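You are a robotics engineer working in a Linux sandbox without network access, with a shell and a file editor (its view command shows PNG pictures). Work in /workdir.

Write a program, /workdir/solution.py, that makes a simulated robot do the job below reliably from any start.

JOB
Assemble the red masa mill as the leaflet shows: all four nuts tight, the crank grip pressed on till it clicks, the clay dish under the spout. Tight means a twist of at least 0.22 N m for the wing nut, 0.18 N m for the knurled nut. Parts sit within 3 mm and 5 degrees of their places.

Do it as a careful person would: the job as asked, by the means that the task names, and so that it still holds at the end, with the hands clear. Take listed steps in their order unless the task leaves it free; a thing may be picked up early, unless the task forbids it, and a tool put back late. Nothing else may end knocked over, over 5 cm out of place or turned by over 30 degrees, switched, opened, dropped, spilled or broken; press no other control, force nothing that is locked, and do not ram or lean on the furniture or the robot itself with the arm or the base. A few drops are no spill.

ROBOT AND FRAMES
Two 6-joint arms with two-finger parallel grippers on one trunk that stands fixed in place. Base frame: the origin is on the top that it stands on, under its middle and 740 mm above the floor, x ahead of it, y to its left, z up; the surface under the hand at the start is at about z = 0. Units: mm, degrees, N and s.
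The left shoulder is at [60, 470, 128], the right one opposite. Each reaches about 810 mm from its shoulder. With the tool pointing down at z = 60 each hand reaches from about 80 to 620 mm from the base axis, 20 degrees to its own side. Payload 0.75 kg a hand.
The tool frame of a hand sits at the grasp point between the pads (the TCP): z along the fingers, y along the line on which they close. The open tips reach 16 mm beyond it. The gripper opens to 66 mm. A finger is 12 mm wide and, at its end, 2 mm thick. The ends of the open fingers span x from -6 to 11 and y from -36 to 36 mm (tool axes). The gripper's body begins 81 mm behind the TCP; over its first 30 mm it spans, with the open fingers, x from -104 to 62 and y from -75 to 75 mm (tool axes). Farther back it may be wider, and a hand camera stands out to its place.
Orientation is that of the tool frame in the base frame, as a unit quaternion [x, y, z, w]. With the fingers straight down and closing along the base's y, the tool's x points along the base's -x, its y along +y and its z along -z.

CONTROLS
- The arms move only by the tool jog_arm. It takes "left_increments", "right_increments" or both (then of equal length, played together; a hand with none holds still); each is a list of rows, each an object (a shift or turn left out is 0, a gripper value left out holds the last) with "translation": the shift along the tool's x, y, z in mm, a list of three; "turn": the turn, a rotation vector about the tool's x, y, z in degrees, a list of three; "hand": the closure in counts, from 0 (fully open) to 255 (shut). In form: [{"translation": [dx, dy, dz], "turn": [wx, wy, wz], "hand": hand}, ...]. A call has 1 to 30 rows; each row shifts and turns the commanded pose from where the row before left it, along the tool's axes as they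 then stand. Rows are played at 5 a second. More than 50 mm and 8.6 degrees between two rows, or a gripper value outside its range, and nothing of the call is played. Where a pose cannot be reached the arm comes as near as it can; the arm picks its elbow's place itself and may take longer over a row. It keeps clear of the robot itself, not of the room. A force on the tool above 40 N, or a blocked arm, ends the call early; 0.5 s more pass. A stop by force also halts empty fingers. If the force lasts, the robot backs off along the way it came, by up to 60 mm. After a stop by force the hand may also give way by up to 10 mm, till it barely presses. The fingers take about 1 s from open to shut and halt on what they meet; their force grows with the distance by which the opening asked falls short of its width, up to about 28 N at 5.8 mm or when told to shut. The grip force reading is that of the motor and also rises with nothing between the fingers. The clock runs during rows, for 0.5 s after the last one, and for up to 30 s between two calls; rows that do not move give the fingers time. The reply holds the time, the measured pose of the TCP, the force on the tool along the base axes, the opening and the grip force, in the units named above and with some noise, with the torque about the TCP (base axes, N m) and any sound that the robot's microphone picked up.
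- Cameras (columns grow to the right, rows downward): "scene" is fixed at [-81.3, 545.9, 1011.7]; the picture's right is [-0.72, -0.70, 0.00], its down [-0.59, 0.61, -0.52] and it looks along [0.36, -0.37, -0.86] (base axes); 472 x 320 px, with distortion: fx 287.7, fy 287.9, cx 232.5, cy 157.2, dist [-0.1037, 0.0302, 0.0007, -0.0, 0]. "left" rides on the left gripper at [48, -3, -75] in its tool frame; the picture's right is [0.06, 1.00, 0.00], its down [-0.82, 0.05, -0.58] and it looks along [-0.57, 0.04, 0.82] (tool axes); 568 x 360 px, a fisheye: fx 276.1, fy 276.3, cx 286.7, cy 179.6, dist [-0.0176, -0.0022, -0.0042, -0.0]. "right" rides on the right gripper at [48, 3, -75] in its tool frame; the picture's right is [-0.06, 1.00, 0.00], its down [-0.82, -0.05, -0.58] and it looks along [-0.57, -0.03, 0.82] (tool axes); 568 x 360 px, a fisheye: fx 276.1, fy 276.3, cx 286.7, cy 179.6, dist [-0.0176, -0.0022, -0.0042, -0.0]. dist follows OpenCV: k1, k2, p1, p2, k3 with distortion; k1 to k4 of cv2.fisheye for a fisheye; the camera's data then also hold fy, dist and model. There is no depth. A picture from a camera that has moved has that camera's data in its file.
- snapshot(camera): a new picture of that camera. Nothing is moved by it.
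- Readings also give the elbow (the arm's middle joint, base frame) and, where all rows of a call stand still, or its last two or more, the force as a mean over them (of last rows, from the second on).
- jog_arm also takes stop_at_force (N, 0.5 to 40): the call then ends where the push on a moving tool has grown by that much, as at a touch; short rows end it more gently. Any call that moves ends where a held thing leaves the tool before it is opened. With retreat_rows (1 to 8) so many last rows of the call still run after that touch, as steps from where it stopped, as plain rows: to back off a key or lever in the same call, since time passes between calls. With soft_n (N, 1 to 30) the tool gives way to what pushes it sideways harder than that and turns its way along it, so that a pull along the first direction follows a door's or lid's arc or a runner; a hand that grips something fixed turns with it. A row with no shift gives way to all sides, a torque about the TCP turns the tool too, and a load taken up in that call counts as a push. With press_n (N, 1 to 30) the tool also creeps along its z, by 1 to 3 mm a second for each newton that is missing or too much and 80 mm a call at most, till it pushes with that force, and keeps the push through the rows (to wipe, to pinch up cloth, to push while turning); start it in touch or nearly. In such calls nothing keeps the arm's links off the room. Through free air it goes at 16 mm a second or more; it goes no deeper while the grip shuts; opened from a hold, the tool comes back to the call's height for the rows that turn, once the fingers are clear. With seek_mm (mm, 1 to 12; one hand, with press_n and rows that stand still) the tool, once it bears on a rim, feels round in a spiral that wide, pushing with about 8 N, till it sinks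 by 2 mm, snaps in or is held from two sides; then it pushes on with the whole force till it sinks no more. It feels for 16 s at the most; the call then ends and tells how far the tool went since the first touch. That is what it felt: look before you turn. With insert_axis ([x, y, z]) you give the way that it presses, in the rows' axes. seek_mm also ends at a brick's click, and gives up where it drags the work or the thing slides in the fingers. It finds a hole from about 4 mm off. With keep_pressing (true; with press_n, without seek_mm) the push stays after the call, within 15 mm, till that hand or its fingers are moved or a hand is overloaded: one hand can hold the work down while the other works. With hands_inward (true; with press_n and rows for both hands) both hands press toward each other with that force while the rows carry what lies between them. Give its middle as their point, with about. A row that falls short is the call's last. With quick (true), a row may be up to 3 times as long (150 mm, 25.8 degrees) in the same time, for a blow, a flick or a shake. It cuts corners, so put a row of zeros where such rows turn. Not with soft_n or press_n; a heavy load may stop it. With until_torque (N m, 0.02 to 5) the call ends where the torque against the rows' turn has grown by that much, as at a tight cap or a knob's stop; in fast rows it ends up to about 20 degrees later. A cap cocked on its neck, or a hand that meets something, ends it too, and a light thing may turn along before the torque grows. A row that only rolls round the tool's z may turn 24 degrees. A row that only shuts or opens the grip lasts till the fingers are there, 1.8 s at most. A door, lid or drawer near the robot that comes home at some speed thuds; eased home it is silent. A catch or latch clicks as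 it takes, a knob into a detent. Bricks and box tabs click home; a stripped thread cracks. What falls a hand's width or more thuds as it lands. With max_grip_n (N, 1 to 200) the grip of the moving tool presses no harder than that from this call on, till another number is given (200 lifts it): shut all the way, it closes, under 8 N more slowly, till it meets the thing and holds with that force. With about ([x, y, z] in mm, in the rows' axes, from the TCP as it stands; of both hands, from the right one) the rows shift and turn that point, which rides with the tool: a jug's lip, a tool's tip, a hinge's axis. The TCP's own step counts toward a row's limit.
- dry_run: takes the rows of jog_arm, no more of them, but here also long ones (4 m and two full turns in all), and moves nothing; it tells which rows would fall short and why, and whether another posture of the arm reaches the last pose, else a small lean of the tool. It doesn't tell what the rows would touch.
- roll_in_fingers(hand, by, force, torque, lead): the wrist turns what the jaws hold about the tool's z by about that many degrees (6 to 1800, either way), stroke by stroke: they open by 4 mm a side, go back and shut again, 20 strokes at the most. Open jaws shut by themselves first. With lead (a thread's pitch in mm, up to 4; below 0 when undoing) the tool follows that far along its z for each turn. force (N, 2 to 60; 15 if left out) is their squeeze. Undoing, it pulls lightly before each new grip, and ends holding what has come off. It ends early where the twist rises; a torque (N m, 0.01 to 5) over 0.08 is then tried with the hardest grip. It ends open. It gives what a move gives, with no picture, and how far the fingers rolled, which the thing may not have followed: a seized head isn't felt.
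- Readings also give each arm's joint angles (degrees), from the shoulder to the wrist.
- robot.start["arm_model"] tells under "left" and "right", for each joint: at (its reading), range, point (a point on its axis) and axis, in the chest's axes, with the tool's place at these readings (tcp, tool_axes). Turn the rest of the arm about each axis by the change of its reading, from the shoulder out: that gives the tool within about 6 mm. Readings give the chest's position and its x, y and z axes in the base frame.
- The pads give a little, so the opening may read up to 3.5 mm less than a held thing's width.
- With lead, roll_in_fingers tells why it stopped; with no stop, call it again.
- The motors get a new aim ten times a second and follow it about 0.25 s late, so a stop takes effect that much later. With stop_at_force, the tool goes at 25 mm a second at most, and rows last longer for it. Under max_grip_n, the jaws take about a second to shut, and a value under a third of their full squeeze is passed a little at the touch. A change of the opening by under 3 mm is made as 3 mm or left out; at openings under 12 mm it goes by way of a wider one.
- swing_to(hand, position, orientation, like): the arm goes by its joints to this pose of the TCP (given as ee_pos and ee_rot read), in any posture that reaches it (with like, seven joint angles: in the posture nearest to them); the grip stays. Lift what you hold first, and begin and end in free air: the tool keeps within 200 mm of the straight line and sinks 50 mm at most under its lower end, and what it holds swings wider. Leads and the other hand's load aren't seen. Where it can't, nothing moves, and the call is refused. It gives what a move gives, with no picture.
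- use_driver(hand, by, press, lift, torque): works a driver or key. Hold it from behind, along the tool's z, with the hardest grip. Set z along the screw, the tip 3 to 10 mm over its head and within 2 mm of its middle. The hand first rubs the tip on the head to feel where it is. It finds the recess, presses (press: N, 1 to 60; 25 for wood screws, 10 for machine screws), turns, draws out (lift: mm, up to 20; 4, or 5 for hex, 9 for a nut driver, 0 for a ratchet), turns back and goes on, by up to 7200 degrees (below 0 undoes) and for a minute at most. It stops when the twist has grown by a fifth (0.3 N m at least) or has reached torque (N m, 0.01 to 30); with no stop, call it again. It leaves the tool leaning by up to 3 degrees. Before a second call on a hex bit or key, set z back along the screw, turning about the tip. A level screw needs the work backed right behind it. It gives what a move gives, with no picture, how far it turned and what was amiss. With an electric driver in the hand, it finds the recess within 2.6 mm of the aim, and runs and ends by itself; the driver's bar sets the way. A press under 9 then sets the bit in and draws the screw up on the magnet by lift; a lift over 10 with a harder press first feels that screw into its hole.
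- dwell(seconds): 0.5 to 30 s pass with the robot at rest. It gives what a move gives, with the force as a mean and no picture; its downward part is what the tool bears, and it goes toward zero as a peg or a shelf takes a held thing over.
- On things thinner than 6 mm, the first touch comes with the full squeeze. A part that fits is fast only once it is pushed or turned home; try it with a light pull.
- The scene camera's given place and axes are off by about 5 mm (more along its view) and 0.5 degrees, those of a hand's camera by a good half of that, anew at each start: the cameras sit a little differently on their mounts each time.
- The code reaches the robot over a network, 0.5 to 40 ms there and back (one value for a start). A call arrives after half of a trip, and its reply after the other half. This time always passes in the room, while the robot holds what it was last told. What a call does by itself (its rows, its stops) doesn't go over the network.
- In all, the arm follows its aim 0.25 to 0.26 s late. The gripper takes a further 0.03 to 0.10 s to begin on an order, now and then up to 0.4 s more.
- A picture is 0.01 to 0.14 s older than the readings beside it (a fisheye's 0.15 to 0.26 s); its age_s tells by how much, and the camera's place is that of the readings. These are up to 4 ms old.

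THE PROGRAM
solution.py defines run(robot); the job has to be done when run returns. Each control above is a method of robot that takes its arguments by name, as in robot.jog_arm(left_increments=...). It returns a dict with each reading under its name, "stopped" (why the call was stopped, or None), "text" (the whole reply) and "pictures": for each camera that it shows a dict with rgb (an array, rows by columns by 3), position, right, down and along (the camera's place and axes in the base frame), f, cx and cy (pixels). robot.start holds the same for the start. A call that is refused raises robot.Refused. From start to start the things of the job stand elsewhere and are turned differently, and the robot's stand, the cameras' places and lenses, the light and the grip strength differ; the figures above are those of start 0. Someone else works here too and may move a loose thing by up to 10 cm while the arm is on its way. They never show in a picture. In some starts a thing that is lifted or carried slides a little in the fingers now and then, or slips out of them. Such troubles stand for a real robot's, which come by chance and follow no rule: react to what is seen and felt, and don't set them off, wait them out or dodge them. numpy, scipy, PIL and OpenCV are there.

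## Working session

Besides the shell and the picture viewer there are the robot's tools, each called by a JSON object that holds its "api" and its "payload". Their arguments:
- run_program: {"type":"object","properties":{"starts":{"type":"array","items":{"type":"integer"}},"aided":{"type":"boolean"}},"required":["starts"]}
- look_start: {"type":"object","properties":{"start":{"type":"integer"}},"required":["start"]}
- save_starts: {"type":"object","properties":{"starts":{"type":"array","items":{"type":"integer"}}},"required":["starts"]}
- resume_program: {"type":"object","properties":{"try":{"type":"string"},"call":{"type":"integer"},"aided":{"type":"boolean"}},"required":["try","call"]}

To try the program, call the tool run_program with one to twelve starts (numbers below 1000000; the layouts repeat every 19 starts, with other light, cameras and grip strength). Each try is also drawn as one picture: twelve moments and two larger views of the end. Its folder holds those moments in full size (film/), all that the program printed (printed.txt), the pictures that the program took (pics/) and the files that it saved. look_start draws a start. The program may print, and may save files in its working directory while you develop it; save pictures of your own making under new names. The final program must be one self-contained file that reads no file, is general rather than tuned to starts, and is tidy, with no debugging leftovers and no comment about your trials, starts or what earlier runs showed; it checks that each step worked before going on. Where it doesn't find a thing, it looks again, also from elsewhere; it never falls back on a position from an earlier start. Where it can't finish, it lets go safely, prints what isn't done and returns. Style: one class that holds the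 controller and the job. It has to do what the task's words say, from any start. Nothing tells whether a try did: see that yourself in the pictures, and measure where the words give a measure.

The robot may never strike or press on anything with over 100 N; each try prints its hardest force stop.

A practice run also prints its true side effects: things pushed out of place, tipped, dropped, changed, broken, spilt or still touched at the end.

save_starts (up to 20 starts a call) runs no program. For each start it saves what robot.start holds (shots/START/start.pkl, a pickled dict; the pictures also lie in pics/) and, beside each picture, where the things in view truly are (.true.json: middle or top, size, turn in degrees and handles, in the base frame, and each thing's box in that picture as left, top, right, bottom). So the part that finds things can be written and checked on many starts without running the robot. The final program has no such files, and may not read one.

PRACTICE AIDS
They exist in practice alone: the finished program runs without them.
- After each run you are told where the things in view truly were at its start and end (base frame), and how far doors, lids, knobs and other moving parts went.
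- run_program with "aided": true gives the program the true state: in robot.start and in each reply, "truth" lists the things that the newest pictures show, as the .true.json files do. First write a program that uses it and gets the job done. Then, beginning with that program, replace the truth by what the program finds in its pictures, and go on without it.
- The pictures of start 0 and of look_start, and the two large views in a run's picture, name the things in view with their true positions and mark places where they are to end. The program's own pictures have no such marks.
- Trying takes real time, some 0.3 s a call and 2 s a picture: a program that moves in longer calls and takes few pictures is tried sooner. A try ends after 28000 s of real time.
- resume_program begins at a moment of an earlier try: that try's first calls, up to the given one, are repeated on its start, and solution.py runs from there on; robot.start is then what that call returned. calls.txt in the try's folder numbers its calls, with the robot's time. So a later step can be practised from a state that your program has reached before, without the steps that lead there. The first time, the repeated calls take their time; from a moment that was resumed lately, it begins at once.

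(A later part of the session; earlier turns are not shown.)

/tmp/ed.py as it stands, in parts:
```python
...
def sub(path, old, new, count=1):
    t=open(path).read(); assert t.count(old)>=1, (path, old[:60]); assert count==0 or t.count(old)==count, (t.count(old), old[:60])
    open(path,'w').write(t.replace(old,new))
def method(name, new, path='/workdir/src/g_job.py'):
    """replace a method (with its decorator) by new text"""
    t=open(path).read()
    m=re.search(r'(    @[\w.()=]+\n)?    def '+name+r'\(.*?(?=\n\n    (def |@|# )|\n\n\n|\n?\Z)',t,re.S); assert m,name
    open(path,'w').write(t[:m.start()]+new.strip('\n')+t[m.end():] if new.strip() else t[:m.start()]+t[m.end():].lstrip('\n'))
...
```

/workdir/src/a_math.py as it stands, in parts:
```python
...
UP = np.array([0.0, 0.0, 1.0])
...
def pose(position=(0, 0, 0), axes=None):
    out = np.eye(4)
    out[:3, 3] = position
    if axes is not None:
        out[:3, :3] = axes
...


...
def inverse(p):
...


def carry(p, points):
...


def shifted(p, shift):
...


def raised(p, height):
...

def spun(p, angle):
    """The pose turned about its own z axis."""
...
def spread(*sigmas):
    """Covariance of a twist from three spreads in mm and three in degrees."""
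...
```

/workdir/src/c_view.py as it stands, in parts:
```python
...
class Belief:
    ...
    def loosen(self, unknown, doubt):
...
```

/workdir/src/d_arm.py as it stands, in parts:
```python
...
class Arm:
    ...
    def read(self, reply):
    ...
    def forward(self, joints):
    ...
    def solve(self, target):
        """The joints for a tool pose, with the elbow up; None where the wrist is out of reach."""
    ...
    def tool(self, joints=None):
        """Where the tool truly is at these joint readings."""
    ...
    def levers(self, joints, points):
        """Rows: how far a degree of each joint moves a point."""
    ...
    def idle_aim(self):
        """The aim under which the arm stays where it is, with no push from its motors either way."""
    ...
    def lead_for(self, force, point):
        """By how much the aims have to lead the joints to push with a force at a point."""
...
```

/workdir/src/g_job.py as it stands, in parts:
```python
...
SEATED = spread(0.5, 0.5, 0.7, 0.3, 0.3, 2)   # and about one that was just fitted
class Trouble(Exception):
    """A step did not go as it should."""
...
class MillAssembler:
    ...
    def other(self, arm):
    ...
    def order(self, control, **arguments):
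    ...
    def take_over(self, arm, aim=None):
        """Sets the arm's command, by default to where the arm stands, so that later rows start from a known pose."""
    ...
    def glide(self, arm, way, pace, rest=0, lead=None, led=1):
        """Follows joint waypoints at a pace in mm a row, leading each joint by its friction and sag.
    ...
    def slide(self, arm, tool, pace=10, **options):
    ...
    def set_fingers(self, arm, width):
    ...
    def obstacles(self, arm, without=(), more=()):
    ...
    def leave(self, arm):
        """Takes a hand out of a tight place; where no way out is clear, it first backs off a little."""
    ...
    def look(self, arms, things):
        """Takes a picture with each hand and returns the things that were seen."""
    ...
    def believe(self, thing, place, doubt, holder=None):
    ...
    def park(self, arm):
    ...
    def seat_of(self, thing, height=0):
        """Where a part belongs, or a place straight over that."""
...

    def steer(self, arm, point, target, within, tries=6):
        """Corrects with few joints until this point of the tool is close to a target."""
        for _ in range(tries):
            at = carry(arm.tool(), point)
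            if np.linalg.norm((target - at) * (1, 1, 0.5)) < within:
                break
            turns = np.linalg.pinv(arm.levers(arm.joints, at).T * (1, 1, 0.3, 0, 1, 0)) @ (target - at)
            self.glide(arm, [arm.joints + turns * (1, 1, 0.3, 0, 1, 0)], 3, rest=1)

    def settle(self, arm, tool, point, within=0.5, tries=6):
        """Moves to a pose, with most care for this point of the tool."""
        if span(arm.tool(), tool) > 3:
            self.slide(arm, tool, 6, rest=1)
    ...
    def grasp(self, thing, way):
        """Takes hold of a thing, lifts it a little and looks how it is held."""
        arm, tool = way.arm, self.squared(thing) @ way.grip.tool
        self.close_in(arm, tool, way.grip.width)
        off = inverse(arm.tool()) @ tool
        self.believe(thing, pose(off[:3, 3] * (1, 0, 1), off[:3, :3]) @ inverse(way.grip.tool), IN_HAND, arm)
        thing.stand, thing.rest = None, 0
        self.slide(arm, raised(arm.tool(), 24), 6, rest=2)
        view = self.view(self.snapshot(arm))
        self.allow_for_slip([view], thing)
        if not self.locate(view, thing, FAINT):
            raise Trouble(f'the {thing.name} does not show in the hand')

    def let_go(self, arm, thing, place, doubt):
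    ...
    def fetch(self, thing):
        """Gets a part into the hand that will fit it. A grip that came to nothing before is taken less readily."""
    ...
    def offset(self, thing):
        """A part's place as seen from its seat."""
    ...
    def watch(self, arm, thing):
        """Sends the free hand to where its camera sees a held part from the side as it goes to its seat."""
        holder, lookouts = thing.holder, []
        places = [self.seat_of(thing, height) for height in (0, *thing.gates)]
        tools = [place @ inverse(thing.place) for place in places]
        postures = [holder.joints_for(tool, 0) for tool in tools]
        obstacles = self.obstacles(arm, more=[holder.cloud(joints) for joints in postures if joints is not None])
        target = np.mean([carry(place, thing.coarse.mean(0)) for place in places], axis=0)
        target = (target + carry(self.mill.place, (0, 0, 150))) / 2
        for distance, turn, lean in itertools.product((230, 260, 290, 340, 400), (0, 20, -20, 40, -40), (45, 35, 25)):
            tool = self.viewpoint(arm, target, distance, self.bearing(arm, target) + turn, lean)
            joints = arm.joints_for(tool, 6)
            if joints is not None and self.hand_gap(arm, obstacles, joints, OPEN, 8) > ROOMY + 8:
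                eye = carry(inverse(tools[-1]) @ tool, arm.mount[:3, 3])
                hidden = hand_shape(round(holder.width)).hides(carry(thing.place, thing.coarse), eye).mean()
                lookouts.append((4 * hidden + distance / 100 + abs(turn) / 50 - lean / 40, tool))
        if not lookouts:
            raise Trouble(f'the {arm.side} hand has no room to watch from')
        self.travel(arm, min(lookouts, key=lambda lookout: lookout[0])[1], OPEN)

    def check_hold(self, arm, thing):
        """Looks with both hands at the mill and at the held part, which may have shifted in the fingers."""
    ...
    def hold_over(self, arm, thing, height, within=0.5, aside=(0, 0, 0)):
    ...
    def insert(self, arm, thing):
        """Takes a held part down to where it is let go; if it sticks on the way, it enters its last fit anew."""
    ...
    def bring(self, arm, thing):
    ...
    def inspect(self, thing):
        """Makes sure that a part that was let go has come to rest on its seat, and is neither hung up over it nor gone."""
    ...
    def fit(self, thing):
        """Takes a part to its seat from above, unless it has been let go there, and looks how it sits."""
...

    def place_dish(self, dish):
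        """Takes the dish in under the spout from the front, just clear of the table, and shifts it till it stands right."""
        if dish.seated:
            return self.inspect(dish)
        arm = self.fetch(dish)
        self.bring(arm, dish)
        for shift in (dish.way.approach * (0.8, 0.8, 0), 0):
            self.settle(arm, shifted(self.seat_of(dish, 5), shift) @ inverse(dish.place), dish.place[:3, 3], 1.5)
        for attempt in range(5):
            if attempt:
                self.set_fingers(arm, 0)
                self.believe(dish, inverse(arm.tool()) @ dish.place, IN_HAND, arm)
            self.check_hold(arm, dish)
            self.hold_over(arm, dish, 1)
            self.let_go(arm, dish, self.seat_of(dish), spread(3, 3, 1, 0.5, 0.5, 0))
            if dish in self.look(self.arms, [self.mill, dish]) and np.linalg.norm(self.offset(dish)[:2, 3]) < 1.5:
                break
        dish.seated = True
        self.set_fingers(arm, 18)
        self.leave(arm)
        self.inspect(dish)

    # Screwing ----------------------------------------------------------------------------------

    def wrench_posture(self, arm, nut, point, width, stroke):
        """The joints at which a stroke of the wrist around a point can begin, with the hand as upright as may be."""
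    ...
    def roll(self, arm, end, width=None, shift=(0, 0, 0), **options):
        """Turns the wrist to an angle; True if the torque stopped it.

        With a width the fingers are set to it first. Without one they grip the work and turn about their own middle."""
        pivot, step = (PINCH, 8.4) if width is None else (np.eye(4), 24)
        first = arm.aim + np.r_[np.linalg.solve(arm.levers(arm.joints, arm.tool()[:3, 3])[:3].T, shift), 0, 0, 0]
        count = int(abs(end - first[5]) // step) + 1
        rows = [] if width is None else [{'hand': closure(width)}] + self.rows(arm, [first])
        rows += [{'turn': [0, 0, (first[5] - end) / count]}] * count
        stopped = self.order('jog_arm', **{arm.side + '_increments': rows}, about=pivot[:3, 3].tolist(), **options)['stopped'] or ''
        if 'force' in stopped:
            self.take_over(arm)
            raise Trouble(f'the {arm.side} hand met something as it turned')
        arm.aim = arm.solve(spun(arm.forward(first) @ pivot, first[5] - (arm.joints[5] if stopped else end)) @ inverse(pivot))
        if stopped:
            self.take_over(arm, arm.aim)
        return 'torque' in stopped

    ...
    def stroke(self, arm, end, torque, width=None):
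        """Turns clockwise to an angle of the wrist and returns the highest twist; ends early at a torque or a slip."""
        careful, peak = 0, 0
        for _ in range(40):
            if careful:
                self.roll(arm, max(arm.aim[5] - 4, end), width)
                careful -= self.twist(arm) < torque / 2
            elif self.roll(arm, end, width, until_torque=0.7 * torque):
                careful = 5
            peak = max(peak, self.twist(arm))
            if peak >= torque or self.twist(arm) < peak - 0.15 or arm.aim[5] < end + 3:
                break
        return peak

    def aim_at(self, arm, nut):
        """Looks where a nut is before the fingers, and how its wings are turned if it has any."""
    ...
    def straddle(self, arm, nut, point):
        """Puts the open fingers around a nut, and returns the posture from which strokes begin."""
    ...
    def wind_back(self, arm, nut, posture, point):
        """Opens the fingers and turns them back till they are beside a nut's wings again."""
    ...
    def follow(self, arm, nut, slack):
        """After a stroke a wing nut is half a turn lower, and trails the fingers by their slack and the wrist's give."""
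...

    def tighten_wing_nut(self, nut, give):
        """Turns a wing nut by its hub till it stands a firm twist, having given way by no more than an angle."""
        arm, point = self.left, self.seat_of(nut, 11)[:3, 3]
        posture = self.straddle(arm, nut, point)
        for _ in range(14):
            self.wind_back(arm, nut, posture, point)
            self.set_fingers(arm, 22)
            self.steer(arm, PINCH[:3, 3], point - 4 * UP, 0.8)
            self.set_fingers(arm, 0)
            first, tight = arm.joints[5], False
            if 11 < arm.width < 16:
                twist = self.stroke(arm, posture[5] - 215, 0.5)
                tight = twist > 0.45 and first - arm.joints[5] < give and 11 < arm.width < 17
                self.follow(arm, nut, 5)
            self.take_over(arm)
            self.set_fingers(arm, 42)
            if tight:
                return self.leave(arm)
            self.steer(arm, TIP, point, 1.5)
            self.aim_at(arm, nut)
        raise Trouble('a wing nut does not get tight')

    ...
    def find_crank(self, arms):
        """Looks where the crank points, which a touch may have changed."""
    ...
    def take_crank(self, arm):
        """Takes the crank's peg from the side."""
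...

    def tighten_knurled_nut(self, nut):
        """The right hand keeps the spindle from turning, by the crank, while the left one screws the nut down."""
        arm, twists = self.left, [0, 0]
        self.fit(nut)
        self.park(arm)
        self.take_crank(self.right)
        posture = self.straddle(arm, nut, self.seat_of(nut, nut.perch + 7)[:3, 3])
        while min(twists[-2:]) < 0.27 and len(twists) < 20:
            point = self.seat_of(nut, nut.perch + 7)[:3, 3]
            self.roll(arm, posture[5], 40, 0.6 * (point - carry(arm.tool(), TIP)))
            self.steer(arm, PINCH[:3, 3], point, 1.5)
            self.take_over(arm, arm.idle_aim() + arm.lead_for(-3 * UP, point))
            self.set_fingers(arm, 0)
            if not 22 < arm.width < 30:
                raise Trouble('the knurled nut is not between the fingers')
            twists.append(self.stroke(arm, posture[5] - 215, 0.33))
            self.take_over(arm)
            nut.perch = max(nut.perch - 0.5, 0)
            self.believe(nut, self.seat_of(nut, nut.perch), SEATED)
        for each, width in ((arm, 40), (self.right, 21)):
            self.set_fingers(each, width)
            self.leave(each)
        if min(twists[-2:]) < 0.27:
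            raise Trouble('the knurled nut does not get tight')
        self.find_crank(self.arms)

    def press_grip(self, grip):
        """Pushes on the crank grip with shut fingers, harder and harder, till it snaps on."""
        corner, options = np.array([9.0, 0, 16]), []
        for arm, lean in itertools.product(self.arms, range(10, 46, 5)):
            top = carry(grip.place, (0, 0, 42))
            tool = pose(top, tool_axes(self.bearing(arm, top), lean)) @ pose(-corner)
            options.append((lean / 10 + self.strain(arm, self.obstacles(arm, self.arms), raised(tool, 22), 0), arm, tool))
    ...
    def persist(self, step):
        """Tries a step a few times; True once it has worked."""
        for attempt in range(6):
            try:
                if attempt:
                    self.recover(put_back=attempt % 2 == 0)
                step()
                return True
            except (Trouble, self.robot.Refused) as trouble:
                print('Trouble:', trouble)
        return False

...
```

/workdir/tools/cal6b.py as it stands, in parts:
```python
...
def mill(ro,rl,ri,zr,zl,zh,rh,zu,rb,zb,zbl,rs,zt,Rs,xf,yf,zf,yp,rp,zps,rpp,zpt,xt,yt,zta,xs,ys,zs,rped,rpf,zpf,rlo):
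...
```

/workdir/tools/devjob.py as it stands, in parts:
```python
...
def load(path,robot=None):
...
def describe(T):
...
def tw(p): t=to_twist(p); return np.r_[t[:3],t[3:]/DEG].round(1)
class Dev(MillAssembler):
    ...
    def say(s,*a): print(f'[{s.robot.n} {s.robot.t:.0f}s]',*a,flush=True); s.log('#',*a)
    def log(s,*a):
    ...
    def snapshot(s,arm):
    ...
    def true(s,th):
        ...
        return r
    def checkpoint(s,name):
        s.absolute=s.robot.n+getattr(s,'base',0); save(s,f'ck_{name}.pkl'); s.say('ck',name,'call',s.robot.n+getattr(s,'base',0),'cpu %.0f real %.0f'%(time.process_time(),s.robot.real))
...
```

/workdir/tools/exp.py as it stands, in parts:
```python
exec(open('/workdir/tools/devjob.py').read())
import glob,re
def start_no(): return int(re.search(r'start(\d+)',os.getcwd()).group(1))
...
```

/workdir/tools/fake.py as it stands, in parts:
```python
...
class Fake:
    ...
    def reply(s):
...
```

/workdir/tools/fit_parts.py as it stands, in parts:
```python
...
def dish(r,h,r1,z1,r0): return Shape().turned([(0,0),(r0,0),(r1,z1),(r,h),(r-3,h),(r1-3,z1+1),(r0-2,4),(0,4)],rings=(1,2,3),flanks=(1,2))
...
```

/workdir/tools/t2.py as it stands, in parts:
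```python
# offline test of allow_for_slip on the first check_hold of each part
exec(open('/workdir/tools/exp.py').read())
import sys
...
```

View /workdir/v/m.png

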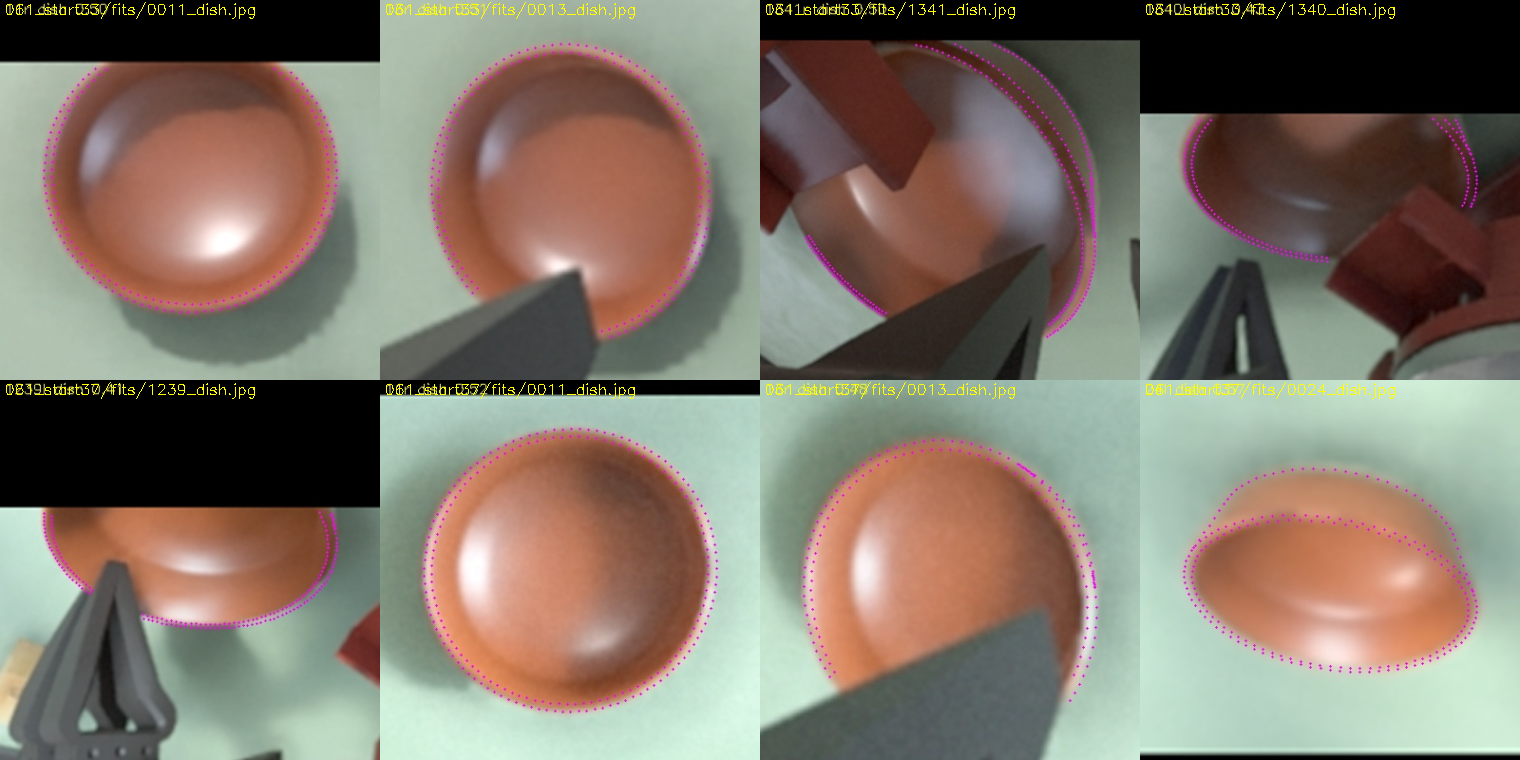

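```bash
cd /workdir; cp -r src old/src_061; cat tools/ed.py; cat > /tmp/e.py <<'E'
exec(open('/workdir/tools/ed.py').read())
method('steer','''    def steer(self, arm, point, target, within, tries=6):
        """Corrects with few joints until this point of the tool is close to a target, or is held up far from it."""
        for _ in range(tries):
            at = carry(arm.tool(), point)
            miss = np.linalg.norm((target - at) * (1, 1, 0.5))
            if miss < within:
                break
            turns = np.linalg.pinv(arm.levers(arm.joints, at).T * (1, 1, 0.3, 0, 1, 0)) @ (target - at)
            self.glide(arm, [arm.joints + turns * (1, 1, 0.3, 0, 1, 0)], 3, rest=1)
            if miss > 3 and np.linalg.norm(carry(arm.tool(), point) - at) < 0.3:
                return self.take_over(arm)
''')
sub(G,'''        self.slide(arm, raised(arm.tool(), 24), 6, rest=2)
        view''','''        under_spout = thing.name == 'dish' and np.linalg.norm(self.offset(thing)[:2, 3]) < 50
        self.slide(arm, raised(arm.tool(), 5 if under_spout else 24), 6, rest=2)
        view''')
sub(G,'''        target = (target + carry(self.mill.place, (0, 0, 150))) / 2
''','''        if thing.name != 'dish':
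            target = (target + carry(self.mill.place, (0, 0, 150))) / 2
''')
method('place_dish','''    def place_dish(self, dish):
        """Takes the dish in under the spout from the front, just clear of the table, and shifts it till it stands right."""
        if dish.seated:
            return self.inspect(dish)
        arm = self.fetch(dish)
        self.bring(arm, dish)
        for shift in (dish.way.approach * (0.8, 0.8, 0), 0):
            self.settle(arm, shifted(self.seat_of(dish, 5), shift) @ inverse(dish.place), dish.place[:3, 3], 1.5)
        self.belief.loosen((arm, 'bias'), spread(2, 2, 1, 0.2, 0.2, 0.2))
        self.check_hold(arm, dish)
        self.hold_over(arm, dish, 1)
        for shifts_left in range(6, -1, -1):
            self.let_go(arm, dish, self.seat_of(dish), spread(3, 3, 0.3, 0.2, 0.2, 0))
            dish.seated = True
            self.look([self.other(arm), arm], [self.mill, dish])
            error = (dish.place - self.seat_of(dish))[:3, 3] * (1, 1, 0)
            if np.linalg.norm(error) < 1.2 or not shifts_left:
                break
            target = carry(arm.tool(), PINCH[:3, 3]) - error
            self.set_fingers(arm, 0)
            self.steer(arm, PINCH[:3, 3], target, 0.5)
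        self.set_fingers(arm, 18)
        self.leave(arm)
        self.inspect(dish)
''')
sub(G,'''        stopped = self.order('jog_arm', **{arm.side + '_increments': rows}, about=pivot[:3, 3].tolist(), **options)['stopped'] or ''
        if 'force' in stopped:
            self.take_over(arm)
            raise Trouble(f'the {arm.side} hand met something as it turned')
        arm.aim = arm.solve(spun(arm.forward(first) @ pivot, first[5] - (arm.joints[5] if stopped else end)) @ inverse(pivot))
        if stopped:
            self.take_over(arm, arm.aim)
''','''        reply = self.order('jog_arm', **{arm.side + '_increments': rows}, about=pivot[:3, 3].tolist(), **options)
        stopped = reply['stopped'] or ''
        aim = arm.solve(spun(arm.forward(first) @ pivot, first[5] - (arm.joints[5] if stopped else end)) @ inverse(pivot))
        if aim is None or 'force' in stopped or 'out of reach' in reply['text']:
            self.take_over(arm)
            raise Trouble(f'the {arm.side} hand is held up as it turns')
        arm.aim = aim
        if stopped:
            self.take_over(arm, aim)
''')
sub(G,'''            if peak >= torque or self.twist(arm) < peak - 0.15 or arm.aim[5] < end + 3:''','''            if peak >= torque or self.twist(arm) < peak - 0.15 or arm.width < 8 or arm.aim[5] < end + 3:''')
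method('tighten_wing_nut','''    def pinch_hub(self, arm, point):
        """Shuts the fingers on a wing nut's hub: higher up if they catch on the plate, lower down if they pass over the hub."""
        for _ in range(4):
            self.set_fingers(arm, 22)
            self.steer(arm, PINCH[:3, 3], point, 0.8)
            self.set_fingers(arm, 0)
            if 11 < arm.width < 16:
                return True
            point = point + UP * (2 if arm.width > 11 else -2)
        return False

    def tighten_wing_nut(self, nut, give):
        """Turns a wing nut by its hub till it stands a firm twist, having given way by no more than an angle."""
        arm, point = self.left, self.seat_of(nut, 11)[:3, 3]
        posture = self.straddle(arm, nut, point)
        for _ in range(14):
            self.wind_back(arm, nut, posture, point)
            first, twist = arm.joints[5], 0
            if self.pinch_hub(arm, point - 3.5 * UP):
                twist = self.stroke(arm, posture[5] - 215, 0.5)
                self.follow(arm, nut, 5)
            held, firm = 11 < arm.width < 17, twist > 0.45 and first - arm.joints[5] < give
            self.take_over(arm)
            if not held:
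                posture = self.straddle(arm, nut, point)
                continue
            self.set_fingers(arm, 42)
            if firm:
                return self.leave(arm)
            self.glide(arm, [np.r_[posture[:5], arm.joints[5]]], 4, rest=1)
            self.aim_at(arm, nut)
        raise Trouble('a wing nut does not get tight')
''')
method('tighten_knurled_nut','''    def tighten_knurled_nut(self, nut):
        """The right hand keeps the spindle from turning, by the crank, while the left one screws the nut down.

        The nut is tight once two strokes in a row meet a firm twist, the second one with hardly any give."""
        arm, firm, tight = self.left, False, False
        self.fit(nut)
        self.park(arm)
        self.take_crank(self.right)
        posture = self.straddle(arm, nut, self.seat_of(nut, nut.perch + 8)[:3, 3])
        for _ in range(22):
            point = self.seat_of(nut, nut.perch + 8)[:3, 3]
            self.roll(arm, posture[5], 40, 0.6 * (point - carry(arm.tool(), TIP)))
            self.settle(arm, pose(point, arm.tool(posture)[:3, :3]) @ inverse(PINCH), PINCH[:3, 3], 1.5)
            self.take_over(arm, arm.idle_aim() + arm.lead_for(-3 * UP, point))
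            self.set_fingers(arm, 0)
            if not 22 < arm.width < 30:
                raise Trouble('the knurled nut is not between the fingers')
            first = arm.joints[5]
            twist = self.stroke(arm, posture[5] - 215, 0.35)
            firm, tight = twist > 0.29, firm and twist > 0.29 and first - arm.joints[5] < 60 and 22 < arm.width < 27.5
            self.take_over(arm)
            nut.perch = max(nut.perch - 0.5, 0)
            self.believe(nut, self.seat_of(nut, nut.perch), SEATED)
            if tight:
                break
        for each, width in ((arm, 40), (self.right, 21)):
            self.set_fingers(each, width)
            self.leave(each)
        if not tight:
            raise Trouble('the knurled nut does not get tight')
        self.find_crank(self.arms)
''')
sub(G,'''            except (Trouble, self.robot.Refused) as trouble:''','''            except Exception as trouble:''')
E
python /tmp/e.py; grep -n "def straddle" -A9 src/g_job.py; cat tools/dev.py | head -5; sed -n 1,40p src/a_math.py
```

```text
import re
def sub(path, old, new, count=1):
    t=open(path).read(); assert t.count(old)>=1, (path, old[:60]); assert count==0 or t.count(old)==count, (t.count(old), old[:60])
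    open(path,'w').write(t.replace(old,new))
def method(name, new, path='/workdir/src/g_job.py'):
    """replace a method (with its decorator) by new text"""
    t=open(path).read()
    m=re.search(r'(    @[\w.()=]+\n)?    def '+name+r'\(.*?(?=\n\n    (def |@|# )|\n\n\n|\n?\Z)',t,re.S); assert m,name
    open(path,'w').write(t[:m.start()]+new.strip('\n')+t[m.end():] if new.strip() else t[:m.start()]+t[m.end():].lstrip('\n'))
G='/workdir/src/g_job.py'
1061:    def straddle(self, arm, nut, point):
1062-        """Puts the open fingers around a nut, and returns the posture from which strokes begin."""
1063-        posture = self.wrench_posture(arm, nut, point, 42, 220)
1064-        tool = arm.tool(posture)
1065-        self.travel(arm, tool @ pose((0, 0, -26)), 42, rest=2)
1066-        self.aim_at(arm, nut)
1067-        self.settle(arm, tool, TIP, 0.8, 10)
1068-        self.take_over(arm)
1069-        return posture
1070-
import glob as _g, pickle, json, sys, time
for _f in sorted(_g.glob('/workdir/src/*.py')): exec(compile(open(_f).read(),_f,'exec'))
sys.path.insert(0,'/workdir/tools')
from base import readlog
np.set_printoptions(precision=2,suppress=True,linewidth=220)
import collections
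import dataclasses
import functools
import itertools

import cv2
import numpy as np
from scipy.sparse.csgraph import dijkstra
from scipy.spatial import ConvexHull, cKDTree
from scipy.spatial.transform import Rotation

# ----------------------------------------------------------------------------------------------
# Poses: 4 x 4 matrices in millimetres. A twist is a shift (mm) and a rotation vector (rad).
# ----------------------------------------------------------------------------------------------

UP = np.array([0.0, 0.0, 1.0])
DEG = np.pi / 180


def rotation(vector):
    return cv2.Rodrigues(np.asarray(vector, float))[0]


def rotation_vector(matrix):
    return Rotation.from_matrix(matrix[:3, :3]).as_rotvec()


def pose(position=(0, 0, 0), axes=None):
    out = np.eye(4)
    out[:3, 3] = position
    if axes is not None:
        out[:3, :3] = axes
    return out


def upright(x, y, z=0.0, yaw=0.0):
    return pose((x, y, z), rotation(UP * yaw * DEG))


def inverse(p):
```

```bash
cd /workdir; cat > /tmp/e.py <<'E'
exec(open('/workdir/tools/ed.py').read())
sub(G,'''        The nut is tight once two strokes in a row meet a firm twist, the second one with hardly any give."""
        arm, firm, tight = self.left, False, False
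''','''        The nut is tight once a second firm stroke in a row hardly turns it, or the fingers keep slipping at that twist."""
        arm, firm, tight = self.left, 0, False
''')
sub(G,'''            twist = self.stroke(arm, posture[5] - 215, 0.35)
            firm, tight = twist > 0.29, firm and twist > 0.29 and first - arm.joints[5] < 60 and 22 < arm.width < 27.5
''','''            firm = firm + 1 if self.stroke(arm, posture[5] - 215, 0.33) > 0.27 and 22 < arm.width < 27.6 else 0
            tight = firm >= (2 if first - arm.joints[5] < 60 else 4)
''')
sub('/workdir/tools/devjob.py','''    def checkpoint(s,name):''','''    def set_fingers(s,arm,width):
        t=s.robot.t; super().set_fingers(arm,width)
        if width==0 or s.robot.t-t>4: s.log('fingers',width,'->',arm.width,'%.1f s'%(s.robot.t-t),carry(inverse(s.mill.place)@arm.tool(),PINCH[:3,3]).round(1),describe(arm.tool()),'yz %.2f'%arm.tool()[2,1],s.reply[arm.side+'_grasp_force'],np.array(s.reply[arm.side+'_force']))
    def checkpoint(s,name):''')
E
python /tmp/e.py
cat > solution.py <<'E'
exec(open('/workdir/tools/exp.py').read(),globals())
class Exp(Dev):
    limit=1700
    def set_fingers(s,arm,width):
        super().set_fingers(arm,width)
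        if width==0 and getattr(s,'hub',0) and not 11<arm.width<16: s.say(' MISS w',arm.width); s.robot.snapshot(camera='left')
    def pinch_hub(s,arm,p):
        s.hub=1
        try: return super().pinch_hub(arm,p)
        finally: s.hub=0
    def let_go(s,arm,th,*a):
        super().let_go(arm,th,*a)
    def look(s,arms,things):
        r=super().look(arms,things)
        if things[-1].name=='dish' and things[-1].seated: s.say(' dish',things[-1] in r,tw(s.offset(things[-1]))[:3],s.true(things[-1]))
        return r
    def ghost(s):
        g=dataclasses.replace(s.named['spindle'],name='ghost',stand=None); g.place=s.seat_of(s.named['spindle']); g.seated=True; s.things.insert(2,g)
    def steps(s):
        all=list(MillAssembler.steps(s))
        if start_no() in (39,35,46,34,37): return [all[0],('ghost',s.ghost)]+[all[i] for i in (*range(6,20),29,30)]
        return [all[i] for i in (0,1,2,*range(21,31))]
@quiet
def run(robot,box):
    s=box['s']=Exp(robot); s.run()
E
python - <<'E'
exec(open('/workdir/solution.py').read())
s=load('/workdir/runs/061_start39/ck_02.pkl'); s.__class__=Exp; s.ghost(); print([t.name for t in s.things][:5], s.things[2].place[:3,3]); print(len(s.obstacles(s.left).data))
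print([(i,t[0]) for i,t in enumerate(MillAssembler.steps(load('/workdir/runs/061_start39/ck_02.pkl')))][::3])
E
```

```text
['mill', 'block', 'ghost', 'bronze bush', 'spindle'] [387.85  91.55  49.  ]
57853
[(0, 'finding the mill and its parts'), (3, 'fitting the wiper'), (6, 'fitting the gasket'), (9, 'fitting the wing nut'), (12, 'running the wing nuts down'), (15, 'tightening the wing nuts'), (18, 'tightening the wing nuts'), (21, 'fitting the bridge'), (24, 'fitting the washer'), (27, 'fitting the crank grip'), (30, 'taking the hands away')]
```

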